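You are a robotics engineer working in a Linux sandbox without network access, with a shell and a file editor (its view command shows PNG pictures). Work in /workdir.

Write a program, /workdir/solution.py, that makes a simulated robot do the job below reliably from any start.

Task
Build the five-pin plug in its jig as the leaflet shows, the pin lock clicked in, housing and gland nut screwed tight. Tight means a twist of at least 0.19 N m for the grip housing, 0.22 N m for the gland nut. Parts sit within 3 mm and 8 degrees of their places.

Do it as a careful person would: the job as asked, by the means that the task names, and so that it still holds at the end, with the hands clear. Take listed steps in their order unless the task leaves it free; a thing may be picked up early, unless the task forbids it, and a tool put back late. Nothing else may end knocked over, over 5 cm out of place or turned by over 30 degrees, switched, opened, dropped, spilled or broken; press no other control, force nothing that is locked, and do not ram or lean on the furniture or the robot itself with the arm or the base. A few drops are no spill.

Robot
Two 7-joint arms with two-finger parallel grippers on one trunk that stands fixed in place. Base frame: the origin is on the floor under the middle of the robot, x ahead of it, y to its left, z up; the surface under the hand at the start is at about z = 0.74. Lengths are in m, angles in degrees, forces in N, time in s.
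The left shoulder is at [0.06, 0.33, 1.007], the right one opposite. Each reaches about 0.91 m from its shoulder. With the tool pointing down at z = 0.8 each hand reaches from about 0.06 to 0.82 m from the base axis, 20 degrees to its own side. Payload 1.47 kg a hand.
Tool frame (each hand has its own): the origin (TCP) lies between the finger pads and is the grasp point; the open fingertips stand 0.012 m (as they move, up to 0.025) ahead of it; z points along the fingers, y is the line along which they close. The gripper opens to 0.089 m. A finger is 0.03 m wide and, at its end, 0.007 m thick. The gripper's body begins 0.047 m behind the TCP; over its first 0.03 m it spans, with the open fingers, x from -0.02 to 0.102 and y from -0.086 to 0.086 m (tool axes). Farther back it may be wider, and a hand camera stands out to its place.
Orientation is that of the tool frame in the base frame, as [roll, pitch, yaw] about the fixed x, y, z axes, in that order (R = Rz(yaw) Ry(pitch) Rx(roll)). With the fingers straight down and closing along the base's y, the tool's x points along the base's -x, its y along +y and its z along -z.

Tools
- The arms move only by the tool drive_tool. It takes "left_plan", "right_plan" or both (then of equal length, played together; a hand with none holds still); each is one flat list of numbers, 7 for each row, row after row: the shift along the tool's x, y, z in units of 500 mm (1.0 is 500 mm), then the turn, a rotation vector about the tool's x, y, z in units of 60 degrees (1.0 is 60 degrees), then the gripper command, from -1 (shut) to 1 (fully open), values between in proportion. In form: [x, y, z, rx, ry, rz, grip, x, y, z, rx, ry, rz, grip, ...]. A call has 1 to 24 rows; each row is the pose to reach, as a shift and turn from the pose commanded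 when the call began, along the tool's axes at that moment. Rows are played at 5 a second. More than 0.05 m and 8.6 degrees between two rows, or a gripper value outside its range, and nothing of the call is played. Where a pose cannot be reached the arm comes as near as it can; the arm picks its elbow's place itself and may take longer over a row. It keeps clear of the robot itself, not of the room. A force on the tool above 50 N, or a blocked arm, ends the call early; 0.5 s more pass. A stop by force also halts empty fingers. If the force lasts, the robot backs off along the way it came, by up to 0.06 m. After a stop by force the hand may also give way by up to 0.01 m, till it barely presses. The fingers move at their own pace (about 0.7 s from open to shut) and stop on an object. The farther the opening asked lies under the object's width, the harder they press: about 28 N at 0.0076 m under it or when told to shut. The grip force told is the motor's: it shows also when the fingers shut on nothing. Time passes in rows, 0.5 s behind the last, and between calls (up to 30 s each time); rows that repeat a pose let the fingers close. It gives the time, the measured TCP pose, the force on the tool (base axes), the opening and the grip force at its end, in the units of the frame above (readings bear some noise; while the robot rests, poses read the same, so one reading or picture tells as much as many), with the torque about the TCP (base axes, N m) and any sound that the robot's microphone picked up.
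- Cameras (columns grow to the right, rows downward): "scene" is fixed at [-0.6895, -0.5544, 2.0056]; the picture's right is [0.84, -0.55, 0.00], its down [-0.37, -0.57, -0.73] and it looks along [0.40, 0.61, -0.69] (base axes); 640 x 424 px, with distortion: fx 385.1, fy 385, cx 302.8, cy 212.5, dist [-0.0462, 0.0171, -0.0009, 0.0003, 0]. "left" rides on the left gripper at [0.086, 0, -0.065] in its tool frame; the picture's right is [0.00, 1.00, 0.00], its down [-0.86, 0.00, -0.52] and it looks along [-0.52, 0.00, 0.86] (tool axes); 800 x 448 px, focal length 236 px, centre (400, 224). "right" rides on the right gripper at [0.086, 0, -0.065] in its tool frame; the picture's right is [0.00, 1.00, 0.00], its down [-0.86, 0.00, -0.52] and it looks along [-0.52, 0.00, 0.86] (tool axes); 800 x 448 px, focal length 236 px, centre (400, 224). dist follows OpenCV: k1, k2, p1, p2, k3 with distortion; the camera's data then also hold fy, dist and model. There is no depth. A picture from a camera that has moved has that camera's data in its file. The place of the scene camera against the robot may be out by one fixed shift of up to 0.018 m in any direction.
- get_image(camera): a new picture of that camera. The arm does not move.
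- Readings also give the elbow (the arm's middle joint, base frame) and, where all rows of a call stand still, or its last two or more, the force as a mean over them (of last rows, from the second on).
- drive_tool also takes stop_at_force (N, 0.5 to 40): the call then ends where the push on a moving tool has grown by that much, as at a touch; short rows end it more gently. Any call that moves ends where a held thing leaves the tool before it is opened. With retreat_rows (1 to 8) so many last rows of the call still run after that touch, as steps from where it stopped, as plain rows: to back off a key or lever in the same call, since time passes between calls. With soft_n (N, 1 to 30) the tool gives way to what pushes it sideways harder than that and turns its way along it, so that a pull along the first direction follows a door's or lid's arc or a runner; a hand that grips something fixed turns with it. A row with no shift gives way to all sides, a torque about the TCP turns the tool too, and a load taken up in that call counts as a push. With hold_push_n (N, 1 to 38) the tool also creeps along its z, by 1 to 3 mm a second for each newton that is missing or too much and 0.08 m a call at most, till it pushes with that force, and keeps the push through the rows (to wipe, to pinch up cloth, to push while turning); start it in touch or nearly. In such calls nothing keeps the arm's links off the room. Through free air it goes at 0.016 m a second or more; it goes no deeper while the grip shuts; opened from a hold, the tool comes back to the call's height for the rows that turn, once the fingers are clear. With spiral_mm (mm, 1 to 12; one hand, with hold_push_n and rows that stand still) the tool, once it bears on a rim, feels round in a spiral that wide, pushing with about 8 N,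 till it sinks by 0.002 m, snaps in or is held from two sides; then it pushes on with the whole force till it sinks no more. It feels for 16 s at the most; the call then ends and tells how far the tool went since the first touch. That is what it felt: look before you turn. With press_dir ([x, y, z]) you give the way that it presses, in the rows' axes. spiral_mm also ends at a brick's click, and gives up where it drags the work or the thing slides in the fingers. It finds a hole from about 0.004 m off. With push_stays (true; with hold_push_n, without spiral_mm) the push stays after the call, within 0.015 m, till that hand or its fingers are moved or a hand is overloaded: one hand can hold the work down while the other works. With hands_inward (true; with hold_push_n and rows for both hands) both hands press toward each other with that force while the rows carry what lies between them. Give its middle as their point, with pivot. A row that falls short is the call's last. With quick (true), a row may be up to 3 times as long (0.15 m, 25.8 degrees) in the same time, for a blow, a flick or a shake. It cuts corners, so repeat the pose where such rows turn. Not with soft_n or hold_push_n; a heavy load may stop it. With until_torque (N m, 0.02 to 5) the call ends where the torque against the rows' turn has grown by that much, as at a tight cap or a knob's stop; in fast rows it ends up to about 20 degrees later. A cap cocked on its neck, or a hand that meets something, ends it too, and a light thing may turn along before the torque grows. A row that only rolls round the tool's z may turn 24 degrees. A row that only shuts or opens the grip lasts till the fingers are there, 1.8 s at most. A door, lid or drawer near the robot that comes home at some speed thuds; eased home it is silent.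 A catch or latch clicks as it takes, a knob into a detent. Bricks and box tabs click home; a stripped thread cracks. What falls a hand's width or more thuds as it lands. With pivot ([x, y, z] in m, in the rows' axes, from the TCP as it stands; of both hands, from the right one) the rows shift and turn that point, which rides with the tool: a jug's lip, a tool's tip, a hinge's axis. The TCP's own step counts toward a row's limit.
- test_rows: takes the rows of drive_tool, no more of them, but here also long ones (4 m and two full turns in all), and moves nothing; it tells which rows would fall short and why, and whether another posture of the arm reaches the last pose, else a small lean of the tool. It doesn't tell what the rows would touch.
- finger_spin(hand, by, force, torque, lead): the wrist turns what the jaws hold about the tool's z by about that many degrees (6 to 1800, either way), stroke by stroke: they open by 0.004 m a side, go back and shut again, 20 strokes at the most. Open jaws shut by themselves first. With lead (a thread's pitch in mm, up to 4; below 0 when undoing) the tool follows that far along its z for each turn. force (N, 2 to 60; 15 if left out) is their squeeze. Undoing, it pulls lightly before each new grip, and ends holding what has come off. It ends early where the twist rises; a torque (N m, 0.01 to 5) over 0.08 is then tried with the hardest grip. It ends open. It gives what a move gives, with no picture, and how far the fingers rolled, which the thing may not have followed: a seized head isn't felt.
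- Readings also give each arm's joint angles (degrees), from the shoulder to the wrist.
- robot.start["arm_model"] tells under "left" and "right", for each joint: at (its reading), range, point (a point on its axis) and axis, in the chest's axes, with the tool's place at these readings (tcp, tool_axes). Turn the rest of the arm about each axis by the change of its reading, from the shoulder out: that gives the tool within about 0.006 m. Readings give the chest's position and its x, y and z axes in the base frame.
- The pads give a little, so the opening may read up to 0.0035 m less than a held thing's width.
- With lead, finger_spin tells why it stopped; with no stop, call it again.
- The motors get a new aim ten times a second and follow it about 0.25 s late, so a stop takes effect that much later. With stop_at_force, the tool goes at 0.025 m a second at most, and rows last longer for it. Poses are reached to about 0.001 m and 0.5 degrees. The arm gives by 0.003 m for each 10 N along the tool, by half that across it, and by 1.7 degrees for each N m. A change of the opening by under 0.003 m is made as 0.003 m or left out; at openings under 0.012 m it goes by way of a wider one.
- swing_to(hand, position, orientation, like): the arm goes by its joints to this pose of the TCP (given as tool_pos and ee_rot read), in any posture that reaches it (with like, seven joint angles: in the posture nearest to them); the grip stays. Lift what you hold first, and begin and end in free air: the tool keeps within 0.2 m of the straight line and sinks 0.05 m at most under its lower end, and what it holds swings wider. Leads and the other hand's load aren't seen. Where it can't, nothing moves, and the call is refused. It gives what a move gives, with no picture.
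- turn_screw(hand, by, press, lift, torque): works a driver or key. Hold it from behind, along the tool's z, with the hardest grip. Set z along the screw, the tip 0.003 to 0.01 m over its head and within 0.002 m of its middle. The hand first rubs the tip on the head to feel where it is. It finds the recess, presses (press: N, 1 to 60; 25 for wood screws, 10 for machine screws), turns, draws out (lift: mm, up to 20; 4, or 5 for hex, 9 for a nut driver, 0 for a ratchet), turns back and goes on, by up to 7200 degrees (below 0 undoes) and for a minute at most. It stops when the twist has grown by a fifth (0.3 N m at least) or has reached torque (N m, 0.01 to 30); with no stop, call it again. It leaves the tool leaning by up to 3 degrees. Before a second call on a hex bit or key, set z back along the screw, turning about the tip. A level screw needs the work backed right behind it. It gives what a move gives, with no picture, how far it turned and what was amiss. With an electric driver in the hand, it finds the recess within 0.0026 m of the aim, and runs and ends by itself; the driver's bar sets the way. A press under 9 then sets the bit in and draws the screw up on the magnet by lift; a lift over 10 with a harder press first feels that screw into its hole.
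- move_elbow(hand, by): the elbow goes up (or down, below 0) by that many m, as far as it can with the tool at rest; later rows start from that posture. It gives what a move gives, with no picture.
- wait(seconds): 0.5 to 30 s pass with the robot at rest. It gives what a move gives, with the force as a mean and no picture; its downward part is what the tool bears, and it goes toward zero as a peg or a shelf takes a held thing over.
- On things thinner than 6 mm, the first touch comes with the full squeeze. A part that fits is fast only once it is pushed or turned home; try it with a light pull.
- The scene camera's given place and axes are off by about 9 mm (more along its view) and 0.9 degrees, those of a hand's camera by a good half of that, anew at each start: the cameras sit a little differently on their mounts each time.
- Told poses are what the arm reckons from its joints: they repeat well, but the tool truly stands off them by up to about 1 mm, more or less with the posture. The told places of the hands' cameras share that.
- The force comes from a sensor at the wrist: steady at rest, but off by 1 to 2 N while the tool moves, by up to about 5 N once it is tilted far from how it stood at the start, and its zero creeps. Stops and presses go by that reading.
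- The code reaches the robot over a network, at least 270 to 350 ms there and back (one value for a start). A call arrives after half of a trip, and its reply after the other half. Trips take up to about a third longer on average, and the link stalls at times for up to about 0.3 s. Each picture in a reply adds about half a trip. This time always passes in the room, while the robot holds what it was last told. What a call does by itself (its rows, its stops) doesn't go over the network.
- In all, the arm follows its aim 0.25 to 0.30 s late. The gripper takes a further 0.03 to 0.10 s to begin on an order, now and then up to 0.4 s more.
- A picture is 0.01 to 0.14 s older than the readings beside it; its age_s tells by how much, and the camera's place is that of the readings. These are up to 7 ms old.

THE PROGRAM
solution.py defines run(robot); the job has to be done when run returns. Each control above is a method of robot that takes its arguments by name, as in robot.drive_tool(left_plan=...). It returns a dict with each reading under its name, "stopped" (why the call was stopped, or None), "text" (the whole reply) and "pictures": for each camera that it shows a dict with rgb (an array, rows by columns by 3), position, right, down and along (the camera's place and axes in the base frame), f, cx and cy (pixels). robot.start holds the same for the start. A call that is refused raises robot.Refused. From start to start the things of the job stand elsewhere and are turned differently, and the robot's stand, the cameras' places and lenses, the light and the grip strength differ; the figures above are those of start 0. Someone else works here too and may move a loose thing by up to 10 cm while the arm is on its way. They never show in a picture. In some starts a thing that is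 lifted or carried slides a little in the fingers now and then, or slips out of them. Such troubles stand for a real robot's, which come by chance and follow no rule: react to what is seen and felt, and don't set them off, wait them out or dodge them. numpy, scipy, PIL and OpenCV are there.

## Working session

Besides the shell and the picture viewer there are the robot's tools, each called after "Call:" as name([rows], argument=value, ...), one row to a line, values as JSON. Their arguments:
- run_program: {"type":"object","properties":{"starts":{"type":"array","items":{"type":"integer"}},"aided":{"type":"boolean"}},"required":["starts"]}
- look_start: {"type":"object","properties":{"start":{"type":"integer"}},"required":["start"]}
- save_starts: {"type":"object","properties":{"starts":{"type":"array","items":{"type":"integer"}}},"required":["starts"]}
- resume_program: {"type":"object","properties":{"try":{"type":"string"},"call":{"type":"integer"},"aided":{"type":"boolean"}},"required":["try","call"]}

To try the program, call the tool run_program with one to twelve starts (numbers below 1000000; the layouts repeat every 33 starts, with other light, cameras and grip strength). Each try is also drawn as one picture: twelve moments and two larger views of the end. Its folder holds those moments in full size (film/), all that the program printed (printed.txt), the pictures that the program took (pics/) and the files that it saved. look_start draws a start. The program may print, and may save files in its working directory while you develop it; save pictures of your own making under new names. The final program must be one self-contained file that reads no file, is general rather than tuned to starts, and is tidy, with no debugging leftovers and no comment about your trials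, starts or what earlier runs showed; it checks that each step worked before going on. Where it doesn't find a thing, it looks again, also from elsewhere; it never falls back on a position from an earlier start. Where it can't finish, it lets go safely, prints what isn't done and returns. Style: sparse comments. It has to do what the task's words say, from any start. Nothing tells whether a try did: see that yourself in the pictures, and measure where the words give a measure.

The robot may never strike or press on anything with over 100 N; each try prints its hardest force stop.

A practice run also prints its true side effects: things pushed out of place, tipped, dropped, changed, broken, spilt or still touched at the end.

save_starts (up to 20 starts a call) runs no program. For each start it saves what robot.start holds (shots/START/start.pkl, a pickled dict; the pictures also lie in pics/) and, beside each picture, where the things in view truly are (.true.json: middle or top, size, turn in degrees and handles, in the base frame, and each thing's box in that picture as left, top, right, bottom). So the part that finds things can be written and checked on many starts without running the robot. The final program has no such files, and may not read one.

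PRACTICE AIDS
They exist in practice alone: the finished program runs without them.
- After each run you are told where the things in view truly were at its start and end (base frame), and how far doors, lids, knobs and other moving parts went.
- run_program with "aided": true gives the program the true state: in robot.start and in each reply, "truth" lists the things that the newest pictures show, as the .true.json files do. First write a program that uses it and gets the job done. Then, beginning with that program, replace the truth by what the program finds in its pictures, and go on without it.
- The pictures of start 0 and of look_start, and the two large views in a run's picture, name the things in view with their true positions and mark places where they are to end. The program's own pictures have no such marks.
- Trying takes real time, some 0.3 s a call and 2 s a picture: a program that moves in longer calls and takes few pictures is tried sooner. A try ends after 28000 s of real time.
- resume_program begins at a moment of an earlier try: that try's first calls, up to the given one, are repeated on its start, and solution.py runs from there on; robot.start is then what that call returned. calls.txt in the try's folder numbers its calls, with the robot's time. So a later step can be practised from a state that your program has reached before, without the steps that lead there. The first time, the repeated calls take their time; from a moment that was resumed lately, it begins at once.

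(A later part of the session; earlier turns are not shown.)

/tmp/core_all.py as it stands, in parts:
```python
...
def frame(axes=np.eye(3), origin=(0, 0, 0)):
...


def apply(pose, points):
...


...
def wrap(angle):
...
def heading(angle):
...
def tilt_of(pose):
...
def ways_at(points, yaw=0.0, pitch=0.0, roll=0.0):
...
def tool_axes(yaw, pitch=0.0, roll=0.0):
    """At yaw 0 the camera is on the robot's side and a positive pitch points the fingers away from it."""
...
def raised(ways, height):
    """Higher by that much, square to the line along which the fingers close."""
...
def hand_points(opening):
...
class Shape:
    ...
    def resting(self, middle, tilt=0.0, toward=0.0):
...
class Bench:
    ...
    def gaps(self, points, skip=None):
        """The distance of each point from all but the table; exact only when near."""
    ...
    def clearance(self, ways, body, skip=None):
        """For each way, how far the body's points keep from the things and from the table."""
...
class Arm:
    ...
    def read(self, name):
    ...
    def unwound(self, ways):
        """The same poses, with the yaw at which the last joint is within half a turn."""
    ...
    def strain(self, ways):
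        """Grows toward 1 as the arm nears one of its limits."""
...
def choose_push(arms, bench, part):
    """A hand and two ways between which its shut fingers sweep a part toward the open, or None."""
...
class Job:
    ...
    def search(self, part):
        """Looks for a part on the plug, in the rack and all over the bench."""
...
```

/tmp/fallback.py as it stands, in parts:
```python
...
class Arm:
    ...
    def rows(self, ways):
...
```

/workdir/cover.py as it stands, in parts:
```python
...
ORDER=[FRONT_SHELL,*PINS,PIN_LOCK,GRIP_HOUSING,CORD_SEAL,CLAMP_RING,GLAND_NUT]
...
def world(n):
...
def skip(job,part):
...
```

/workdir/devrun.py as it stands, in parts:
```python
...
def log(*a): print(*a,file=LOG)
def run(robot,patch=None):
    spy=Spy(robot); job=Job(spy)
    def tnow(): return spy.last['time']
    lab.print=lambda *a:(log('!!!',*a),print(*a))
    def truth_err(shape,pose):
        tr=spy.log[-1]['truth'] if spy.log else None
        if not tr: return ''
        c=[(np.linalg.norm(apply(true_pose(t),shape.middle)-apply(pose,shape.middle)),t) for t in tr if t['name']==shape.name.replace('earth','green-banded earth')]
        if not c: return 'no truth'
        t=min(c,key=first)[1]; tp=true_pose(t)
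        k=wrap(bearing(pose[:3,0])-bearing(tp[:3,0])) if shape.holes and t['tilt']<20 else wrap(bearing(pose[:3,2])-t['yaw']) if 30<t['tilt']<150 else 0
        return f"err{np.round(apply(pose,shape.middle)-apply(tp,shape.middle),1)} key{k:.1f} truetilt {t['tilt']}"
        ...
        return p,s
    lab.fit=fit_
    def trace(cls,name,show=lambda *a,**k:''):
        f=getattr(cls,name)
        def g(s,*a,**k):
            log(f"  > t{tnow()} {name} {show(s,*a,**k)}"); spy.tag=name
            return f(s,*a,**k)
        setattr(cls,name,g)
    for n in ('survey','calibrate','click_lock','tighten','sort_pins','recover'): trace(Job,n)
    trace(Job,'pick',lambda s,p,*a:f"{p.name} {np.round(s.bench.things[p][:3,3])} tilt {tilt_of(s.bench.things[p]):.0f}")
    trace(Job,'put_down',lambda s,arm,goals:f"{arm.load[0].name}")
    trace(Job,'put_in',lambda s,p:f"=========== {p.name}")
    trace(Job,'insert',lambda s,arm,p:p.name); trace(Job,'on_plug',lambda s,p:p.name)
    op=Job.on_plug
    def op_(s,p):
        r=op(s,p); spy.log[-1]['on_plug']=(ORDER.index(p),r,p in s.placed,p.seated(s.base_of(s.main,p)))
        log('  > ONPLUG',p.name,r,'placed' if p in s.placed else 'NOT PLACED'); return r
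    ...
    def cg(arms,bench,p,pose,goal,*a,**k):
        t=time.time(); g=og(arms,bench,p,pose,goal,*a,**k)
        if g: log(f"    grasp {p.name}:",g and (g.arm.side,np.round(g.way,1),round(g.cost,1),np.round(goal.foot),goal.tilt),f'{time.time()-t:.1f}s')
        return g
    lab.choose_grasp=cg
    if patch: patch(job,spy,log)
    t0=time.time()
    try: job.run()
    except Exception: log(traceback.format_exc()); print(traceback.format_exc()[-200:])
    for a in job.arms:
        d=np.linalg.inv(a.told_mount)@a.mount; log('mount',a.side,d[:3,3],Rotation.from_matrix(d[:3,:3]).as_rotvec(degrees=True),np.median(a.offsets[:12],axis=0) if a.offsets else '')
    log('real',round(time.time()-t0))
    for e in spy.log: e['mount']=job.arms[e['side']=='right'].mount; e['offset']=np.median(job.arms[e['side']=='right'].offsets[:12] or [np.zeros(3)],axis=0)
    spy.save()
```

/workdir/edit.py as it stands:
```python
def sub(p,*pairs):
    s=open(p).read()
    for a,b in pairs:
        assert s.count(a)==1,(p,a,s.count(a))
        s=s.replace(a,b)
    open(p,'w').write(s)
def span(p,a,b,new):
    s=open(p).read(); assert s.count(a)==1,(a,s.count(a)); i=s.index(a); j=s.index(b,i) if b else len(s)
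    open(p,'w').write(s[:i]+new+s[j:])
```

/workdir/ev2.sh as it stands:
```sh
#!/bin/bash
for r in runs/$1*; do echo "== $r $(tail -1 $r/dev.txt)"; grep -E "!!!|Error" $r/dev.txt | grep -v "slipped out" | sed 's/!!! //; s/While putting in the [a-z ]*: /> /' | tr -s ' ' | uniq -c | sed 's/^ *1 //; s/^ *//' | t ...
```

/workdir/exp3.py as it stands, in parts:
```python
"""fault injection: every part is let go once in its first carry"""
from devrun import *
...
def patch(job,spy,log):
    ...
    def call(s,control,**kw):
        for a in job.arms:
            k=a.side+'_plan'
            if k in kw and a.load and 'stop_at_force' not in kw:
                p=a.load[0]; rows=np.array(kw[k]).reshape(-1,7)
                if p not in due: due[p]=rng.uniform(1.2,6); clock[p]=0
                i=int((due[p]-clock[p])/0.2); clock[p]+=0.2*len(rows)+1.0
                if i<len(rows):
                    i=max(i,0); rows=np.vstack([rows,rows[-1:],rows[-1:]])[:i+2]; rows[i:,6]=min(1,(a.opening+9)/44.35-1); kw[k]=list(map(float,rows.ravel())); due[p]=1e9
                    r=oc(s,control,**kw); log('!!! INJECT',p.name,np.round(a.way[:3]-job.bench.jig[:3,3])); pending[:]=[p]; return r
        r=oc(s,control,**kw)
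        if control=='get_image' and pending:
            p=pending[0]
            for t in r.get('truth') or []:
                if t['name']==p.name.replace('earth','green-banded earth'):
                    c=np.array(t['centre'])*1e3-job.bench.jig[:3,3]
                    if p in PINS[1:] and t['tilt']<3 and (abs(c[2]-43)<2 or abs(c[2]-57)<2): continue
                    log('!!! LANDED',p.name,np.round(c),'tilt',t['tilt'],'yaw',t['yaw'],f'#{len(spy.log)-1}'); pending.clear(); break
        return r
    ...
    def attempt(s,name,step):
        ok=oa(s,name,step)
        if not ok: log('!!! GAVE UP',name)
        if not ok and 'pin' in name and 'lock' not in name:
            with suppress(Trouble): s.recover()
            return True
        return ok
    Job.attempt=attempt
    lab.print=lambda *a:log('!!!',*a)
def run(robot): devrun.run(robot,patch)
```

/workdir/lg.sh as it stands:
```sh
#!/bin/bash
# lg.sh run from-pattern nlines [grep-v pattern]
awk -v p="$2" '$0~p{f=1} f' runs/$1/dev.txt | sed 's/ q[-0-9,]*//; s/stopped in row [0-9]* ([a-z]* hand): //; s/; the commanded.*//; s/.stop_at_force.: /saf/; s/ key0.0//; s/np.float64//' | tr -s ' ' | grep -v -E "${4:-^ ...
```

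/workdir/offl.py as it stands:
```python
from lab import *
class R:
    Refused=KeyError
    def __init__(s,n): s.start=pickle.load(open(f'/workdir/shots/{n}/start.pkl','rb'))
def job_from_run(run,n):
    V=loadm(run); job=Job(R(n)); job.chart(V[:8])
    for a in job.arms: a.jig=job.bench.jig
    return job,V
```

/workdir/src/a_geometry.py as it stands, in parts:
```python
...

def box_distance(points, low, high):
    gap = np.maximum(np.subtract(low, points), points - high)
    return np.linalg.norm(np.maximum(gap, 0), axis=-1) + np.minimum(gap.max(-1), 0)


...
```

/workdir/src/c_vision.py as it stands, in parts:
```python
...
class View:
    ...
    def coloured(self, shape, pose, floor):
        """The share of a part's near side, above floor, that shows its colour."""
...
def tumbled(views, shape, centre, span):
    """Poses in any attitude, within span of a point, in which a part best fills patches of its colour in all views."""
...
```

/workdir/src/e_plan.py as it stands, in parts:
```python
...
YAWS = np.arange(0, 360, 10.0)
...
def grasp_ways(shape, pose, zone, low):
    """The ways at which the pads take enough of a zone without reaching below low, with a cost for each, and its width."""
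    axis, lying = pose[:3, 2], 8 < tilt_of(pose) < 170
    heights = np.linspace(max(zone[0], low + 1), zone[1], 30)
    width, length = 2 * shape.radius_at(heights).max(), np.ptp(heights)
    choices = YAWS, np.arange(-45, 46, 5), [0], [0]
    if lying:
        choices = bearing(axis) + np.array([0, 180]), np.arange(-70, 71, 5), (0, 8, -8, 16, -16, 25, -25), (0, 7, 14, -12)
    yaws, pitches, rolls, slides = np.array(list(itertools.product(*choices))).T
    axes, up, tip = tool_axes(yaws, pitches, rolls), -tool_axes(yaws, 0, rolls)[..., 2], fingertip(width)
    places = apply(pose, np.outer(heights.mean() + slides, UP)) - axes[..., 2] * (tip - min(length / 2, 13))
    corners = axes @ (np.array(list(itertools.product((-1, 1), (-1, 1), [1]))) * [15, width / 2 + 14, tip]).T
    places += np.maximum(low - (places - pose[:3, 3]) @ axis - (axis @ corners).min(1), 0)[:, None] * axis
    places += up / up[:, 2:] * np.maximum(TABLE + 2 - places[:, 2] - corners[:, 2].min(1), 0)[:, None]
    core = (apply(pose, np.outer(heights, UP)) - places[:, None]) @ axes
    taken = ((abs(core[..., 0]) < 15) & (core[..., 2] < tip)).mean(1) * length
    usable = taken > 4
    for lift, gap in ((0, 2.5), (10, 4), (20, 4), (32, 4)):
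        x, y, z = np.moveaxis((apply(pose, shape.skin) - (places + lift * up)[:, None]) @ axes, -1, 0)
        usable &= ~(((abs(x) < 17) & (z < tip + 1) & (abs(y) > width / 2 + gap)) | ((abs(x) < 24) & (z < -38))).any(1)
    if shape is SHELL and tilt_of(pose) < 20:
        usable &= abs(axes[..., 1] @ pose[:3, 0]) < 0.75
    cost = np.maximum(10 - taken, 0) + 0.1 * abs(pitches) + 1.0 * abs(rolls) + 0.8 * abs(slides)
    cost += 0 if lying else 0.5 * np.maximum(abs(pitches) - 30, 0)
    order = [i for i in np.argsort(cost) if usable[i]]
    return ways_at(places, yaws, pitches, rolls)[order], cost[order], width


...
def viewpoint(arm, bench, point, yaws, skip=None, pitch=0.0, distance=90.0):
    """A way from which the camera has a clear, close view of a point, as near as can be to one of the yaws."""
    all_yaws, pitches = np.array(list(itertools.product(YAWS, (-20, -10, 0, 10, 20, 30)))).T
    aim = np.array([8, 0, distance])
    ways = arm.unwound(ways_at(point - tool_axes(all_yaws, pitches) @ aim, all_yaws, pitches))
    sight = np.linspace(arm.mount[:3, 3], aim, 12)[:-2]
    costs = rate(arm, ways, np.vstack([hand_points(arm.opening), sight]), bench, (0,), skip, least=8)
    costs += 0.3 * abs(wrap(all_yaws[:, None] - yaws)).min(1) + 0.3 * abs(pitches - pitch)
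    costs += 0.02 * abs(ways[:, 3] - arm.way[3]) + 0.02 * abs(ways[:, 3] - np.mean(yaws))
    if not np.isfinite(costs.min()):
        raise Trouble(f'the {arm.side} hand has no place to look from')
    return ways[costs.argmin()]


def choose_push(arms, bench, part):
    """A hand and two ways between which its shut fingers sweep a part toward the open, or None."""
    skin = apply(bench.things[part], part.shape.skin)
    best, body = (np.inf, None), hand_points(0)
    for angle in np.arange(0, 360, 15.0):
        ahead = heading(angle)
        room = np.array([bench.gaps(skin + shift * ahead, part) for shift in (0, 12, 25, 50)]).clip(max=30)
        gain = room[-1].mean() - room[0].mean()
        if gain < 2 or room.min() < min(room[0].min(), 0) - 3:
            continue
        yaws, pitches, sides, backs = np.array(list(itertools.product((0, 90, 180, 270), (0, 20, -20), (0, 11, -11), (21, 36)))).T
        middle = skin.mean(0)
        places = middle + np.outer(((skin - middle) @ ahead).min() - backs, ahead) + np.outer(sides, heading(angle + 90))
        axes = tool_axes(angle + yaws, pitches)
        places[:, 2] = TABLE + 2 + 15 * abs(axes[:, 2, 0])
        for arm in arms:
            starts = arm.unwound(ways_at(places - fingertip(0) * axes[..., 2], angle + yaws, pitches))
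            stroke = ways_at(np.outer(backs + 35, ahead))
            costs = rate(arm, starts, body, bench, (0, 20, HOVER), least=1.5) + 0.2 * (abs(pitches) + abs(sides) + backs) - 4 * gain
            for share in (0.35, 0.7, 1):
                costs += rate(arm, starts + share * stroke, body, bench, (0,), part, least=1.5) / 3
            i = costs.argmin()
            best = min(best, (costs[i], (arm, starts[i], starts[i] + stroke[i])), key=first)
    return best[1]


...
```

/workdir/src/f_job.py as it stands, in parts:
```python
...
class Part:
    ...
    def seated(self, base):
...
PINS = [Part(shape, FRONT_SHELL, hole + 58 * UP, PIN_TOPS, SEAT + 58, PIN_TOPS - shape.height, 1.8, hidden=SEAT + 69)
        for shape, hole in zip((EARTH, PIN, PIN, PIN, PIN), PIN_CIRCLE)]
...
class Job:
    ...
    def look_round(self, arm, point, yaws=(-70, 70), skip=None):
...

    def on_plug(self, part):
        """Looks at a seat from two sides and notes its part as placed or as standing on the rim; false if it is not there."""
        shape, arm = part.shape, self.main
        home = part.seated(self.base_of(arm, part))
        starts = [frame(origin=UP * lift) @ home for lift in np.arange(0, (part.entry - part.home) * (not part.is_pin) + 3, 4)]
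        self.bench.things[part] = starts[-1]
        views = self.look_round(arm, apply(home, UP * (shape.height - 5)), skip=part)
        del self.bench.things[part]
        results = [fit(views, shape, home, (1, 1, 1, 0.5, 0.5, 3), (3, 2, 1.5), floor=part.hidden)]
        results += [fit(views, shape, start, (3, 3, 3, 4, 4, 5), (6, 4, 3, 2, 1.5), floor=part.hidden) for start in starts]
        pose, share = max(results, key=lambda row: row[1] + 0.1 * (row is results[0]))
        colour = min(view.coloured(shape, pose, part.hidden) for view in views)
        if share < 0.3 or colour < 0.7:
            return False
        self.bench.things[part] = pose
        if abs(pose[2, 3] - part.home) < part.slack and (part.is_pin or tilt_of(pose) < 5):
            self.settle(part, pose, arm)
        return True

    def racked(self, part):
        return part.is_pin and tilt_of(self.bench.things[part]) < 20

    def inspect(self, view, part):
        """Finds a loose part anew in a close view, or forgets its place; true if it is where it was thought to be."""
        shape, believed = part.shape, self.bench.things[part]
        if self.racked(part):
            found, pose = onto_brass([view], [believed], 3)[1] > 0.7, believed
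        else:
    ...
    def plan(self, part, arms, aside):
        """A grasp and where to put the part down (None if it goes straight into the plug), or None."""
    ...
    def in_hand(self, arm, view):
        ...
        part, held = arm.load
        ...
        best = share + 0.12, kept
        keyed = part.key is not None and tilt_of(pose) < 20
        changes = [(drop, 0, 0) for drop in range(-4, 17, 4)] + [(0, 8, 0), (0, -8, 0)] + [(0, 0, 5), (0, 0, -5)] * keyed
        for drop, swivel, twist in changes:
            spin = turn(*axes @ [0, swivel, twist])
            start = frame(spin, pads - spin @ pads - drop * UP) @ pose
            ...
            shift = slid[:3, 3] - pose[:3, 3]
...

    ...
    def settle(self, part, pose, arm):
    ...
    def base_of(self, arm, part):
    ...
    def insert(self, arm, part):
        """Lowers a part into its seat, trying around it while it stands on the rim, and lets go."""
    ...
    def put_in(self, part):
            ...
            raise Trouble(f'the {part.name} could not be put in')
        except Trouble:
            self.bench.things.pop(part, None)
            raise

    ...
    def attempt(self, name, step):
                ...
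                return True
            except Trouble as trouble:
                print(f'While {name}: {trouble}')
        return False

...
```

```bash
cd /workdir; cat > t8.py <<'E'
import re,glob,collections
D=collections.defaultdict(list)
for f in sorted(glob.glob('runs/02[5-8]*/dev.txt')):
    L=open(f).read().split('\n'); sh=[];col=[]
    for l in L:
        if '> t' in l and 'on_plug' in l: sh=[];col=[]
        m=re.search(r'share ([0-9.]+)',l)
        if m and ' fit ' in l: sh.append(float(m[1]))
        if 'colour' in l: col.append(float(l.split()[-1]))
        m=re.search(r'ONPLUG (.*) (True|False) (.*)',l)
        if m: D[m[1],m[2],m[3]].append((sh[0],max(sh[1:]),min(col)))
import numpy as np
for k in sorted(D):
    a=np.array(D[k]); print(k,len(a),'tight',a[:,0].min(),np.median(a[:,0]),a[:,0].max(),'free',a[:,1].min(),a[:,1].max(),'col',a[:,2].min(),a[:,2].max())
E
python t8.py
```

```text
('brass pin', 'False', 'NOT PLACED') 8 tight 0.26 0.345 0.42 free 0.36 0.46 col 0.0 0.0
('brass pin', 'True', 'placed') 56 tight 0.58 0.76 0.92 free 0.63 0.93 col 0.9 1.0
('clamp ring', 'False', 'NOT PLACED') 1 tight 0.51 0.51 0.51 free 0.51 0.51 col 0.0 0.0
('clamp ring', 'True', 'placed') 12 tight 0.72 0.795 0.87 free 0.72 0.89 col 1.0 1.0
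('cord seal', 'True', 'placed') 12 tight 0.62 0.79 0.87 free 0.74 0.87 col 1.0 1.0
('earth pin', 'False', 'NOT PLACED') 11 tight 0.24 0.37 0.47 free 0.35 0.49 col 0.0 0.3
('earth pin', 'True', 'placed') 13 tight 0.63 0.73 0.85 free 0.72 0.88 col 1.0 1.0
('front shell', 'False', 'NOT PLACED') 25 tight 0.16 0.19 0.26 free 0.18 0.3 col 0.0 1.0
('front shell', 'True', 'placed') 15 tight 0.68 0.76 0.82 free 0.67 0.81 col 1.0 1.0
('gland nut', 'False', 'NOT PLACED') 3 tight 0.14 0.25 0.26 free 0.22 0.29 col 0.0 0.0
('gland nut', 'True', 'placed') 12 tight 0.76 0.8 0.9 free 0.75 0.9 col 1.0 1.0
('grip housing', 'False', 'NOT PLACED') 11 tight 0.25 0.32 0.43 free 0.29 0.55 col 0.0 0.11
('grip housing', 'True', 'placed') 12 tight 0.58 0.645 0.7 free 0.57 0.7 col 0.94 1.0
('pin lock', 'False', 'NOT PLACED') 7 tight 0.41 0.48 0.52 free 0.52 0.58 col 0.14 0.28
('pin lock', 'True', 'placed') 13 tight 0.58 0.64 0.67 free 0.56 0.69 col 1.0 1.0
```

```bash
cd /workdir; cat > /tmp/e.py <<'E'
import sys; sys.path.insert(0,'/workdir')
from edit import *
F='src/f_job.py'
span(F,"    def on_plug(self","    def racked(self",'''    def on_plug(self, part):
        """Looks at a seat from two sides and notes its part as placed or as caught on the rim; false if it is not there."""
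        shape, arm = part.shape, self.main
        home = part.seated(self.base_of(arm, part))
        lifts = np.arange(0, 1 if part.is_pin else part.entry - part.home + 3, 4)
        self.bench.things[part] = frame(origin=UP * lifts[-1]) @ home
        views = self.look_round(arm, apply(home, UP * (shape.height - 5)), skip=part)
        del self.bench.things[part]

        def judged(start, spread, reaches=(6, 4, 3, 2, 1.5), bonus=0.0):
            pose, share = fit(views, shape, start, spread, reaches, floor=part.hidden)
            shown = share > 0.33 and min(view.coloured(shape, pose, part.hidden) for view in views) > 0.7
            return shown * (share + bonus), pose

        results = [judged(home, (1, 1, 1, 0.5, 0.5, 3), (3, 2, 1.5), 0.1)]
        results += [judged(frame(origin=UP * lift) @ home, (3, 3, 3, 4, 4, 5)) for lift in lifts]
        if not part.is_pin and max(map(first, results)) < 0.62:
            starts = tumbled(views, shape, np.r_[home[:2, 3], part.entry + shape.radius], np.array([55, 55, 30]))
            results += [judged(start, (4, 4, 4, 8, 8, 8), bonus=-0.05) for start in starts]
        score, pose = max(results, key=first)
        if score:
            self.bench.things[part] = pose
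            if np.linalg.norm((pose - home)[:3, 3] * [0.5, 0.5, 1]) < part.slack and (part.is_pin or tilt_of(pose) < 5):
                self.settle(part, pose, arm)
        return score > 0

''')
E
python /tmp/e.py
python - <<'E'
s=open('/workdir/exp3.py').read()
s=s.replace('"""fault injection: every part is let go once in its first carry"""','"""fault injection near the seat"""')
s=s.replace("""                if p not in due: due[p]=rng.uniform(1.2,6); clock[p]=0
                i=int((due[p]-clock[p])/0.2); clock[p]+=0.2*len(rows)+1.0
""","""                if p not in due: due[p]=rng.uniform(0,45) if p not in PINS[2:] else -1
                d=np.hypot(*(apply(a.aim,rows[:,:3]*500)-job.bench.jig[:3,3])[:,:2].T)
                i=int(np.argmax(d<due[p])) if (d<due[p]).any() and spy.tag=='insert' else 99
""").replace("due[p]=1e9","due[p]=-1")
open('/workdir/exp4.py','w').write(s)
E
printf "import sys; sys.path.insert(0,'/workdir')\nfrom exp4 import run\n" > solution.py
python - <<'E'
import sys; sys.path.insert(0,'/workdir')
from edit import *
sub('/workdir/devrun.py',("'sort_pins','recover')","'sort_pins','recover','make_room')"))
E
cat > t8.py <<'E'
from cover import *
for n,k,spot,tilt,d in ((8,1,(727,46),86,-90),(8,1,(672,110),86,90),(5,6,(671,-120),117.6,86),(8,2,(630,-171.5),86,0),(1,0,(752,170),90,80)):
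  job=world(n)
  for p in ORDER[:k]: skip(job,p)
  P=ORDER[k]; job.bench.things[P]=P.shape.resting(spot,tilt,d); t=time.time()
  c=job.plan(P,job.arms,False); t1=time.time(); push=choose_push(job.arms,job.bench,P)
  print(P.name,c and (np.round(c[0].way),c[0].taken),round(t1-t),push and (push[0].side,np.round(push[1]),np.round(push[2][:2])),round(time.time()-t1))
E
python t8.py
```

```text
earth pin None 7 None 1
earth pin None 9 None 1
pin lock (array([ 676., -100.,  771.,  -94.,   10.,   -8.]), array([ 0. ,  0. , 26.5])) 2 ('right', array([ 651.,  -88.,  766., -135.,    0.,    0.]), array([ 690., -127.])) 1
brass pin None 4 ('left', array([ 549., -182.,  770., -180.,  -20.,    0.]), array([ 620., -182.])) 2
front shell None 15 ('left', array([ 736.,   99.,  770., -195.,  -20.,    0.]), array([754., 168.])) 0
```

```bash
cd /workdir; cat > t8.py <<'E'
from cover import *
job=world(8); skip(job,FRONT_SHELL); P=PINS[0]; B=job.bench; B.things[P]=P.shape.resting((727,46),86,-90); print(B.leaflet[:2,3],B.rack[:2,3])
skin=apply(B.things[P],P.shape.skin); body=hand_points(0)
for angle in range(0,360,30):
    room=np.array([B.gaps(skin+s*heading(angle),P) for s in (0,12,25,50)]).clip(max=30); print(angle,room.mean(1),room.min(1))
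arm=job.arms[0]
for yaw in (0,90,180,270):
  for pitch in (0,20,-20):
    ax=tool_axes(yaw,pitch); w=arm.unwound(ways_at(np.array([[738,106,742+15*abs(ax[2,0])]])-24.5*ax[:,2],yaw,pitch))
    print(yaw,pitch,arm.strain(w),B.clearance(w,body),B.clearance(w-[0,56,0,0,0,0],body,P))
E
python t8.py
```

```text
[ 802. -120.] [700. 110.]
0 [ 7.59 19.21 29.39 25.69] [-0.34 11.5  24.5  18.24]
30 [ 7.59 17.54 27.82 29.5 ] [-0.34  9.89 21.15 24.94]
60 [ 7.59 13.2  19.63 29.38] [-0.34  5.5  12.   24.5 ]
90 [7.59 7.39 7.39 7.39] [-0.34 -0.34 -0.34 -0.34]
120 [ 7.59  2.32 -1.26 -6.18] [ -0.34  -3.59  -7.   -13.67]
150 [ 7.59  0.08 -3.92 -0.52] [ -0.34  -3.99 -10.21  -5.2 ]
180 [ 7.59  0.29 -1.43  3.6 ] [-0.34 -3.99 -9.91 -3.59]
210 [7.59 1.65 1.33 5.96] [-0.34 -3.99 -9.22 -3.99]
240 [ 7.59  4.18  5.81 13.4 ] [-0.34 -3.59 -3.99 -7.05]
270 [ 7.59  8.99 12.56 21.72] [-0.34 -0.34  3.5   3.5 ]
300 [ 7.59 14.17 21.59 29.9 ] [-0.34  5.5  13.25 28.5 ]
330 [ 7.59 17.94 28.14 29.43] [-0.34  9.89 21.15 24.94]
0 0 [0.77] (array([3.]), array([2.])) (array([3.]), array([2.]))
0 20 [0.47] (array([-0.93]), array([2.])) (array([-0.94]), array([2.]))
0 -20 [4.49] (array([5.78]), array([2.])) (array([5.78]), array([2.]))
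90 0 [0.77] (array([4.]), array([2.])) (array([1.8]), array([2.]))
90 20 [2.18] (array([-0.87]), array([2.])) (array([3.04]), array([2.]))
90 -20 [-0.] (array([-1.26]), array([2.])) (array([-0.94]), array([2.]))
180 0 [0.77] (array([-0.27]), array([2.])) (array([-0.27]), array([2.]))
180 20 [4.49] (array([-8.]), array([2.])) (array([-37.51]), array([2.]))
180 -20 [0.47] (array([-0.93]), array([2.])) (array([-0.94]), array([2.]))
270 0 [0.77] (array([4.]), array([2.])) (array([1.8]), array([2.]))
270 20 [0.] (array([-1.26]), array([2.])) (array([-0.94]), array([2.]))
270 -20 [2.18] (array([-0.87]), array([2.])) (array([3.04]), array([2.]))
```

```bash
cd /workdir; cat >> t8.py <<'E'
print()
for yaw in (0,90):
  w=arm.unwound(ways_at(np.array([[738,106,766.5]]),yaw))
  print([(arm.strain(raised(w,l)),B.clearance(raised(w,l),body)[0]) for l in (0,20,45)],[B.clearance(w-[0,s,0,0,0,0],body,P)[0] for s in (20,39,56)])
print(choose_push(job.arms,B,P))
E
python t8.py | tail -3
```

```text
[(array([0.77]), array([3.])), (array([0.79]), array([9.])), (array([0.85]), array([14.21]))] [array([3.]), array([3.]), array([3.])]
[(array([0.77]), array([4.])), (array([0.79]), array([10.])), (array([0.85]), array([16.38]))] [array([-1.11]), array([1.01]), array([1.8])]
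None
```

```bash
cd /workdir; cat >> t8.py <<'E'
import lab
orr=rate
def r(*a,**k):
    c=orr(*a,**k)
    if a[0] is arm and abs(wrap(a[1][0,3]-270))<1: print(a[1][20:22,:4],c[20:22],np.isfinite(c).sum())
    return c
lab.rate=r; choose_push(job.arms,B,P)
E
python t8.py | tail -8
```

```text
[[ 738.    106.64  766.5  -360.  ]
 [ 738.    121.64  766.5  -360.  ]] [30.39 29.82] 7
[[ 738.     87.04  766.5  -360.  ]
 [ 738.     96.79  766.5  -360.  ]] [  inf 30.99] 7
[[ 738.     67.44  766.5  -360.  ]
 [ 738.     71.94  766.5  -360.  ]] [inf inf] 0
[[ 738.     50.64  766.5  -360.  ]
 [ 738.     50.64  766.5  -360.  ]] [inf inf] 0
```

```bash
cd /workdir; cat > /tmp/e.py <<'E'
import sys; sys.path.insert(0,'/workdir')
from edit import *
sub('src/e_plan.py',("""        yaws, pitches, sides, backs = np.array(list(itertools.product((0, 90, 180, 270), (0, 20, -20), (0, 11, -11), (21, 36)))).T
        middle = skin.mean(0)
""",""),
("    best, body = (np.inf, None), hand_points(0)\n","""    best, body, middle = (np.inf, None), hand_points(0), skin.mean(0)
    yaws, pitches, sides, backs = combinations((0, 90, 180, 270), (0, 8, -8, 20, -20), (0, 9, -9, 14, -14), (21, 36))
"""),
("np.array(list(itertools.product(*choices))).T","combinations(*choices)"),
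("(np.array(list(itertools.product((-1, 1), (-1, 1), [1]))) * [15, width / 2 + 14, tip]).T","combinations((-15, 15), (-width / 2 - 14, width / 2 + 14), [tip])"),
("np.array(list(itertools.product(YAWS, (-20, -10, 0, 10, 20, 30)))).T","combinations(YAWS, (-20, -10, 0, 10, 20, 30))"))
sub('src/a_geometry.py',("def box_distance(",'''def combinations(*choices):
    return np.array(list(itertools.product(*choices))).T


def box_distance('''))
E
python /tmp/e.py; cat > t8.py <<'E'
from cover import *
for n,k,spot,tilt,d in ((8,1,(727,46),86,-90),(8,1,(672,110),86,90),(8,1,(672,110),86,-90),(3,1,(778,210),86,-90),(3,1,(722,210),86,-90),(8,2,(630,-171.5),86,0),(8,2,(568,-100),86,90),(8,2,(692,-100),86,90)):
  job=world(n)
  for p in ORDER[:k]: skip(job,p)
  for p in LOOSE[1:]: job.bench.things.pop(p,None)
  P=ORDER[k]; job.bench.things[P]=P.shape.resting(spot,tilt,d); t1=time.time(); push=choose_push(job.arms,job.bench,P)
  print(P.name,job.bench.rack[:2,3],push and (push[0].side,np.round(push[1]),np.round(push[2][:2])),round(time.time()-t1))
E
python t8.py
```

```text
earth pin [700. 110.] ('left', array([ 738.,  107.,  768., -180.,   -8.,    0.]), array([738.,  51.])) 3
earth pin [700. 110.] None 3
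earth pin [700. 110.] None 3
earth pin [700. 110.] None 0
earth pin [700. 110.] ('left', array([ 676.,  270.,  770., -225.,  -20.,    0.]), array([727., 220.])) 4
brass pin [700. 110.] ('right', array([ 557., -194.,  770., -270.,   20.,    0.]), array([ 628., -194.])) 3
brass pin [700. 110.] ('right', array([ 554.,  -42.,  766., -180.,    0.,    0.]), array([554., -98.])) 5
brass pin [700. 110.] ('right', array([ 706., -158.,  766., -180.,    0.,    0.]), array([ 706., -102.])) 3
```

Call:
run_program(starts=[11,12,16,17], aided=true)

```text
start 11: the program ran to its end; ended at 187 s after 92 calls; force stops 0; side effects: plug shell is still touched; picture: runs/029_start11/film.png
truly, at the start (base frame, m): front shell middle [0.749, 0.092, 0.774], turned -2.0 degrees; brass pin middle [0.7, 0.27, 0.783], turned -90.0 degrees; brass pin middle [0.7, 0.24, 0.783], turned -90.0 degrees; green-banded earth pin middle [0.7, 0.21, 0.785], turned -90.0 degrees; brass pin middle [0.7, 0.18, 0.783], turned -90.0 degrees; brass pin middle [0.7, 0.15, 0.783], turned -90.0 degrees; cord seal middle [0.748, -0.23, 0.75], turned 52.0 degrees; clamp ring middle [0.521, -0.118, 0.747], turned -132.0 degrees; pin lock middle [0.418, -0.138, 0.76], turned -118.0 degrees; grip housing middle [0.636, -0.214, 0.766], turned -146.0 degrees; gland nut middle [0.763, -0.145, 0.756], turned 133.0 degrees; two-way adapter middle [0.568, 0.871, 0.749], turned 10.0 degrees
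truly, at the end (base frame, m): front shell middle [0.628, 0.002, 0.818], turned -90.0 degrees; brass pin middle [0.7, 0.27, 0.783], turned -90.0 degrees; brass pin middle [0.7, 0.24, 0.783], turned -90.0 degrees; green-banded earth pin middle [0.7, 0.21, 0.785], turned -90.0 degrees; brass pin middle [0.7, 0.18, 0.783], turned -90.0 degrees; brass pin middle [0.7, 0.15, 0.783], turned -90.0 degrees; cord seal middle [0.748, -0.23, 0.75], turned 52.0 degrees; clamp ring middle [0.521, -0.118, 0.747], turned -132.0 degrees; pin lock middle [0.418, -0.138, 0.76], turned -118.0 degrees; grip housing middle [0.636, -0.214, 0.766], turned -146.0 degrees; gland nut middle [0.763, -0.145, 0.756], turned 133.0 degrees; leaflet middle [0.918, -0.021, 0.873], turned -91.0 degrees
, -5)] * keyed
                                                                                      ~~~~~~~~~~~~~~~~~~~~~~~~^~~~~~~
TypeError: can't multiply sequence by non-int of type 'numpy.bool'

start 12: the program ran to its end; ended at 213 s after 108 calls; force stops 0; side effects: plug shell is still touched; picture: runs/029_start12/film.png
truly, at the start (base frame, m): front shell middle [0.533, 0.228, 0.774], turned -144.0 degrees; brass pin middle [0.7, 0.27, 0.783], turned -90.0 degrees; brass pin middle [0.7, 0.24, 0.783], turned -90.0 degrees; green-banded earth pin middle [0.7, 0.21, 0.785], turned -90.0 degrees; brass pin middle [0.7, 0.18, 0.783], turned -90.0 degrees; brass pin middle [0.7, 0.15, 0.783], turned -90.0 degrees; cord seal middle [0.543, -0.248, 0.75], turned -62.0 degrees; clamp ring middle [0.583, -0.386, 0.747], turned -119.0 degrees; pin lock middle [0.47, -0.195, 0.76], turned 18.0 degrees; grip housing middle [0.698, -0.324, 0.766], turned 23.0 degrees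; gland nut middle [0.56, -0.132, 0.756], turned -116.0 degrees
truly, at the end (base frame, m): front shell middle [0.479, 0.021, 0.799], turned -137.0 degrees; brass pin middle [0.7, 0.27, 0.783], turned -90.0 degrees; brass pin middle [0.7, 0.24, 0.783], turned -90.0 degrees; green-banded earth pin middle [0.7, 0.21, 0.785], turned -90.0 degrees; brass pin middle [0.7, 0.18, 0.783], turned -90.0 degrees; brass pin middle [0.7, 0.15, 0.783], turned -90.0 degrees; cord seal middle [0.543, -0.248, 0.75], turned -62.0 degrees; clamp ring middle [0.583, -0.386, 0.747], turned -119.0 degrees; pin lock middle [0.47, -0.195, 0.76], turned 18.0 degrees; grip housing middle [0.698, -0.324, 0.766], turned 23.0 degrees; gland nut middle [0.56, -0.132, 0.756], turned -116.0 degrees; leaflet middle [0.89, -0.031, 0.873], turned -92.0 degrees
, -5)] * keyed
                                                                                      ~~~~~~~~~~~~~~~~~~~~~~~~^~~~~~~
TypeError: can't multiply sequence by non-int of type 'numpy.bool'

start 16: the program ran to its end; ended at 335 s after 154 calls; force stops 0; side effects: plug shell is still touched; picture: runs/029_start16/film.png
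truly, at the start (base frame, m): front shell middle [0.516, 0.105, 0.774], turned 129.0 degrees; brass pin middle [0.7, 0.27, 0.783], turned -90.0 degrees; brass pin middle [0.7, 0.24, 0.783], turned -90.0 degrees; green-banded earth pin middle [0.7, 0.21, 0.785], turned -90.0 degrees; brass pin middle [0.7, 0.18, 0.783], turned -90.0 degrees; brass pin middle [0.7, 0.15, 0.783], turned -90.0 degrees; cord seal middle [0.5, -0.121, 0.75], turned 175.0 degrees; clamp ring middle [0.558, -0.022, 0.747], turned -74.0 degrees; pin lock middle [0.732, -0.041, 0.76], turned 143.0 degrees; grip housing middle [0.598, -0.175, 0.766], turned 120.0 degrees; gland nut middle [0.504, -0.18, 0.756], turned -160.0 degrees
truly, at the end (base frame, m): front shell middle [0.44, 0.16, 0.796], turned -51.0 degrees; cord seal middle [0.5, -0.121, 0.75], turned 175.0 degrees; clamp ring middle [0.558, -0.022, 0.747], turned -74.0 degrees; pin lock middle [0.732, -0.041, 0.76], turned 143.0 degrees; grip housing middle [0.598, -0.175, 0.766], turned 120.0 degrees; gland nut middle [0.504, -0.18, 0.756], turned -160.0 degrees; scrap tray middle [0.64, -0.68, 0.755], turned -90.0 degrees; leaflet middle [0.894, 0.046, 0.873], turned -89.0 degrees
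, -5)] * keyed
                                                                                      ~~~~~~~~~~~~~~~~~~~~~~~~^~~~~~~
TypeError: can't multiply sequence by non-int of type 'numpy.bool'

start 17: the program ran to its end; ended at 212 s after 104 calls; force stops 0; side effects: plug shell is still touched; picture: runs/029_start17/film.png
truly, at the start (base frame, m): front shell middle [0.535, 0.274, 0.774], turned -95.0 degrees; brass pin middle [0.7, 0.32, 0.783], turned -90.0 degrees; brass pin middle [0.7, 0.29, 0.783], turned -90.0 degrees; green-banded earth pin middle [0.7, 0.26, 0.785], turned -90.0 degrees; brass pin middle [0.7, 0.23, 0.783], turned -90.0 degrees; brass pin middle [0.7, 0.2, 0.783], turned -90.0 degrees; cord seal middle [0.568, -0.073, 0.75], turned 145.0 degrees; clamp ring middle [0.594, -0.305, 0.747], turned 132.0 degrees; pin lock middle [0.465, -0.052, 0.76], turned -152.0 degrees; grip housing middle [0.642, -0.199, 0.766], turned 49.0 degrees; gland nut middle [0.726, 0.028, 0.756], turned 3.0 degrees
truly, at the end (base frame, m): front shell middle [0.479, 0.081, 0.8], turned -140.0 degrees; cord seal middle [0.568, -0.073, 0.75], turned 145.0 degrees; clamp ring middle [0.594, -0.305, 0.747], turned 132.0 degrees; pin lock middle [0.465, -0.052, 0.76], turned -152.0 degrees; grip housing middle [0.642, -0.199, 0.766], turned 49.0 degrees; gland nut middle [0.726, 0.028, 0.756], turned 3.0 degrees; scrap tray middle [0.64, -0.63, 0.755], turned -90.0 degrees; leaflet middle [0.916, 0.104, 0.873], turned -90.0 degrees
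, -5)] * keyed
                                                                                      ~~~~~~~~~~~~~~~~~~~~~~~~^~~~~~~
TypeError: can't multiply sequence by non-int of type 'numpy.bool'
```

```bash
cd /workdir; cat > /tmp/e.py <<'E'
import sys; sys.path.insert(0,'/workdir')
from edit import *
sub('src/f_job.py',("""        keyed = part.key is not None and tilt_of(pose) < 20
        changes = [(drop, 0, 0) for drop in range(-4, 17, 4)] + [(0, 8, 0), (0, -8, 0)] + [(0, 0, 5), (0, 0, -5)] * keyed
        for drop, swivel, twist in changes:
""","""        keyed = part.key is not None and tilt_of(pose) < 20
        changes = [(drop, 0, 0) for drop in range(-4, 17, 4)] + [(0, 8, 0), (0, -8, 0)]
        for drop, swivel, twist in changes + [(0, 0, twist) for twist in (5, -5) if keyed]:
"""),
("            except Trouble as trouble:\n","            except Exception as trouble:\n"),
("""        except Trouble:
            self.bench.things.pop""","""        except Exception:
            self.bench.things.pop"""))
sub('devrun.py',("    lab.print=lambda *a:(log('!!!',*a),print(*a))","""    def pr(*a):
        log('!!!',*a)
        if sys.exc_info()[0] not in (None,Trouble): log(traceback.format_exc()); print(traceback.format_exc()[-150:]); raise SystemExit
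    lab.print=pr"""),("    except Exception: log(traceback","    except SystemExit: pass\n    except Exception: log(traceback"))
for f in ('exp3.py','exp4.py'): sub(f,("    lab.print=lambda *a:log('!!!',*a)\n",""))
E
python /tmp/e.py; ./ev2.sh 029 | cut -c1-200; python cover2.py 5 6
```

```text
== runs/029_start11 real 74
front shell [ 0. 0. 99.];→[20. 16. 68.] tilt 0 yaw -73.0 #24;TypeError: can't multiply sequence by non-int of type 'numpy.bool';

== runs/029_start12 real 86
front shell [ 1. -0. 98.];→[ 5. -9. 58.] tilt 55 yaw -120.0 #24;TypeError: can't multiply sequence by non-int of type 'numpy.bool';

== runs/029_start16 real 144
front shell [-23. 20. 98.];→[-168. 22. 34.] tilt 180 yaw -35.0 #36;TypeError: can't multiply sequence by non-int of type 'numpy.bool';

== runs/029_start17 real 94
front shell [-0. -1. 98.];→[-1. -9. 56.] tilt 60 yaw -116.0 #24;> the front shell was not gripped;TypeError: can't multiply sequence by non-int of type 'numpy.bool';

bad 0 of 6
```

Call:
run_program(starts=[16,17,18,19], aided=true)

```text
start 16: the program ran to its end; ended at 1783 s after 857 calls; force stops 0; side effects: plug clamp on the floor; picture: runs/030_start16/film.png
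truly, at the start (base frame, m): front shell middle [0.516, 0.105, 0.774], turned 129.0 degrees; brass pin middle [0.7, 0.27, 0.783], turned -90.0 degrees; brass pin middle [0.7, 0.24, 0.783], turned -90.0 degrees; green-banded earth pin middle [0.7, 0.21, 0.785], turned -90.0 degrees; brass pin middle [0.7, 0.18, 0.783], turned -90.0 degrees; brass pin middle [0.7, 0.15, 0.783], turned -90.0 degrees; cord seal middle [0.5, -0.121, 0.75], turned 175.0 degrees; clamp ring middle [0.558, -0.022, 0.747], turned -74.0 degrees; pin lock middle [0.732, -0.041, 0.76], turned 143.0 degrees; grip housing middle [0.598, -0.175, 0.766], turned 120.0 degrees; gland nut middle [0.504, -0.18, 0.756], turned -160.0 degrees
truly, at the end (base frame, m): front shell middle [0.628, 0.0, 0.786], turned -88.0 degrees; brass pin middle [0.642, 0.009, 0.797], turned -89.0 degrees; cord seal middle [0.224, 0.048, 0.752], turned 19.0 degrees; pin lock middle [0.63, 0.0, 0.833], turned -89.0 degrees; grip housing middle [0.63, 0.0, 0.855], turned 139.0 degrees; gland nut middle [0.504, -0.18, 0.756], turned -160.0 degrees; scrap tray middle [0.64, -0.68, 0.755], turned -90.0 degrees

start 17: the program ran to its end; ended at 1279 s after 636 calls; force stops 0; side effects: none; picture: runs/030_start17/film.png
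truly, at the start (base frame, m): front shell middle [0.535, 0.274, 0.774], turned -95.0 degrees; brass pin middle [0.7, 0.32, 0.783], turned -90.0 degrees; brass pin middle [0.7, 0.29, 0.783], turned -90.0 degrees; green-banded earth pin middle [0.7, 0.26, 0.785], turned -90.0 degrees; brass pin middle [0.7, 0.23, 0.783], turned -90.0 degrees; brass pin middle [0.7, 0.2, 0.783], turned -90.0 degrees; cord seal middle [0.568, -0.073, 0.75], turned 145.0 degrees; clamp ring middle [0.594, -0.305, 0.747], turned 132.0 degrees; pin lock middle [0.465, -0.052, 0.76], turned -152.0 degrees; grip housing middle [0.642, -0.199, 0.766], turned 49.0 degrees; gland nut middle [0.726, 0.028, 0.756], turned 3.0 degrees
truly, at the end (base frame, m): front shell middle [0.628, 0.05, 0.786], turned -91.0 degrees; brass pin middle [0.626, 0.064, 0.797], turned -122.0 degrees; brass pin middle [0.643, 0.058, 0.808], turned -83.0 degrees; green-banded earth pin middle [0.615, 0.05, 0.794], turned -116.0 degrees; brass pin middle [0.642, 0.04, 0.797], turned -84.0 degrees; brass pin middle [0.641, 0.069, 0.822], turned 5.0 degrees; cord seal middle [0.568, -0.073, 0.75], turned 145.0 degrees; clamp ring middle [0.594, -0.305, 0.747], turned 132.0 degrees; pin lock middle [0.505, -0.029, 0.76], turned -71.0 degrees; grip housing middle [0.642, -0.199, 0.766], turned 49.0 degrees; gland nut middle [0.726, 0.028, 0.756], turned 3.0 degrees; scrap tray middle [0.64, -0.63, 0.755], turned -90.0 degrees

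start 18: the program ran to its end; ended at 3779 s after 1829 calls; force stops 0; side effects: none; picture: runs/030_start18/film.png
truly, at the start (base frame, m): front shell middle [0.539, 0.25, 0.774], turned -130.0 degrees; brass pin middle [0.7, 0.37, 0.783], turned -90.0 degrees; brass pin middle [0.7, 0.34, 0.783], turned -90.0 degrees; green-banded earth pin middle [0.7, 0.31, 0.785], turned -90.0 degrees; brass pin middle [0.7, 0.28, 0.783], turned -90.0 degrees; brass pin middle [0.7, 0.25, 0.783], turned -90.0 degrees; cord seal middle [0.466, -0.137, 0.75], turned -51.0 degrees; clamp ring middle [0.528, 0.005, 0.747], turned 70.0 degrees; pin lock middle [0.643, 0.23, 0.76], turned -117.0 degrees; grip housing middle [0.645, -0.074, 0.766], turned -107.0 degrees; gland nut middle [0.551, -0.31, 0.756], turned -162.0 degrees
truly, at the end (base frame, m): front shell middle [0.628, 0.1, 0.786], turned -88.0 degrees; cord seal middle [0.695, -0.023, 0.752], turned 36.0 degrees; clamp ring middle [0.63, 0.099, 0.914], turned 34.0 degrees; grip housing middle [0.63, 0.1, 0.855], turned 90.0 degrees; gland nut middle [0.63, 0.1, 0.909], turned 135.0 degrees; scrap tray middle [0.64, -0.58, 0.755], turned -90.0 degrees

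start 19: the program ran to its end; ended at 1078 s after 348 calls; force stops 0; side effects: none; picture: runs/030_start19/film.png
truly, at the start (base frame, m): front shell middle [0.6, 0.139, 0.774], turned -104.0 degrees; brass pin middle [0.7, 0.27, 0.783], turned -90.0 degrees; brass pin middle [0.7, 0.24, 0.783], turned -90.0 degrees; green-banded earth pin middle [0.7, 0.21, 0.785], turned -90.0 degrees; brass pin middle [0.7, 0.18, 0.783], turned -90.0 degrees; brass pin middle [0.7, 0.15, 0.783], turned -90.0 degrees; cord seal middle [0.502, -0.055, 0.75], turned 177.0 degrees; clamp ring middle [0.409, -0.321, 0.747], turned 45.0 degrees; pin lock middle [0.485, -0.253, 0.76], turned -16.0 degrees; grip housing middle [0.666, -0.25, 0.766], turned 166.0 degrees; gland nut middle [0.643, -0.126, 0.756], turned 18.0 degrees; two-way adapter middle [0.568, 0.871, 0.749], turned 10.0 degrees
truly, at the end (base frame, m): front shell middle [0.629, -0.008, 0.797], turned -146.0 degrees; brass pin middle [0.7, 0.27, 0.783], turned -90.0 degrees; brass pin middle [0.7, 0.24, 0.783], turned -90.0 degrees; green-banded earth pin middle [0.7, 0.21, 0.785], turned -90.0 degrees; brass pin middle [0.7, 0.18, 0.783], turned -90.0 degrees; brass pin middle [0.7, 0.15, 0.783], turned -90.0 degrees; cord seal middle [0.502, -0.055, 0.75], turned 177.0 degrees; clamp ring middle [0.409, -0.321, 0.747], turned 45.0 degrees; pin lock middle [0.485, -0.253, 0.76], turned -16.0 degrees; grip housing middle [0.666, -0.25, 0.766], turned 166.0 degrees; gland nut middle [0.643, -0.126, 0.756], turned 18.0 degrees
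```

```bash
cd /workdir; ./ev2.sh 030; ./lg.sh 029_start17 'pick front' 300 'colour' | grep -B9 -m1 'not gripped' | cut -c1-170
```

```text
== runs/030_start16 real 751
front shell [-0. -0. 98.];→[ 3. -7. 58.] tilt 79 yaw -132.0 #24
earth pin [-15. 1. 195.];→[-46. 156. 6.] tilt 86 yaw 72.0 #36
pin lock [ 8. -14. 160.];→[ 87. -145. 20.] tilt 0 yaw -141.0 #75
grip housing [ -0. -0. 228.];→[ -62. -143. 26.] tilt 99 yaw -85.0 #95
cord seal [ 0. 1. 215.];→[-406. 48. 12.] tilt 90 yaw 19.0 #120;> the cord seal cannot be reached;2 > the cord seal was not gripped
clamp ring [ 0. 1. 218.];→[ 391. 849. -725.] tilt 90 yaw 168.0 #142;5 > the clamp ring was not found;GAVE UP putting in the clamp ring;Not done: putting in the clamp ring, putting in the gland nut, tightening the gland nut;

== runs/030_start17 real 522
front shell [ 1. -1. 99.];→[-1. -8. 56.] tilt 62 yaw -115.0 #24
earth pin [-14. -0. 195.];→[ 13. 207. 6.] tilt 86 yaw -150.0 #36
brass pin [ -5. -15. 190.];→[18. 25. 85.] tilt 107 yaw 16.0 #55;5 > the brass pin was not found;GAVE UP putting in the brass pin
pin lock [ 1. -1. 185.];→[-19. -3. 113.] tilt 0 yaw -95.0 #185;While clicking the pin lock in: the pin lock did not click;5 While clicking the pin lock in: the stem of the pin lock was not felt;GAVE UP clicking the pin lock in;Not done: clicking the pin lock i

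== runs/030_start18 real 1595
front shell [-0. -1. 98.];→[ 3. -8. 58.] tilt 79 yaw -141.0 #24
brass pin [ -4. -14. 189.];→[54. 47. 15.] tilt 107 yaw -93.0 #41;2 > the brass pin could not be put in
pin lock [ -0. 0. 184.];→[ 2. 187. 20.] tilt 0 yaw -65.0 #529
grip housing [ 1. -0. 199.];→[-215. -62. 26.] tilt 99 yaw -16.0 #549
cord seal [ -0. 1. 246.];→[ 65. -123. 12.] tilt 90 yaw 36.0 #571;> the cord seal was not gripped
clamp ring [ 1. -1. 217.];→[-130. 30. 7.] tilt 0 yaw 34.0 #579;

== runs/030_start19 real 646
front shell [ 0. -2. 129.];→[ 0. -7. 56.] tilt 79 yaw -96.0 #24;4 > the fingers met something above the front shell;> the front shell could not be put in;GAVE UP putting in the front shell;Not done: putting in the front shell, putting in the earth pin, putting

 grasp front shell: ('left', array([ 631.7, 56.9, 818.4, -160.1, -15. , 0. ]), (21.6), array([506., 102., 772.]), 90) 0.6s
 grasp front shell: ('left', array([ 468.1, 70.3, 777.5, -140.8, -55. , 0. ]), (10.6), array([480., 80., 740.]), 0.0) 0.8s
 . t163.6 l drive n2 [ 631.4 48.2 908.1 -100.2 -0.1 0. ] F[0.0, -0.1, -0.4] Mz0.0 w77.2 g0.0 
 . t166.3 l drive n9 [ 631.7 56.5 862.5 -160.3 -14.8 0. ] F[0.3, -0.5, 0.4] Mz0.03 w77.2 g0.1 
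 fit front shell v2 #27 share 0.34 at [640.2 59.2 816.1] moved [ 0. -0.3 -1.4] tilt 146.4 x-119.9 err[-6.6 12.2 -8.2] key-45.5 truetilt 60
 fit front shell v1 #27 share 0.27 at [640.2 59.2 816.1] moved [ 0. -0. -0.] tilt 146.4 x-119.9 err[-6.6 12.2 -8.2] key-45.5 truetilt 60
 . t168.1 l drive n1 [ 631.5 55.9 861.9 -161.7 -14.8 0. ] F[0.1, 0.1, 0.0] Mz0.01 w77.2 g0.1 
 . t171.0 l drive n10 {saf6} [ 631.3 55.9 816.5 -161.8 -14.8 0. ] F[0.1, -0.7, 0.1] Mz0.01 w77.7 g0.3 
 . t172.5 l drive n2 [ 631.8 52.7 819.3 -161.9 -14.8 0. ] F[1.0, -3.5, 2.2] Mz0.08 w69.5 g28.2 
!!! While putting in the front shell: the front shell was not gripped
```

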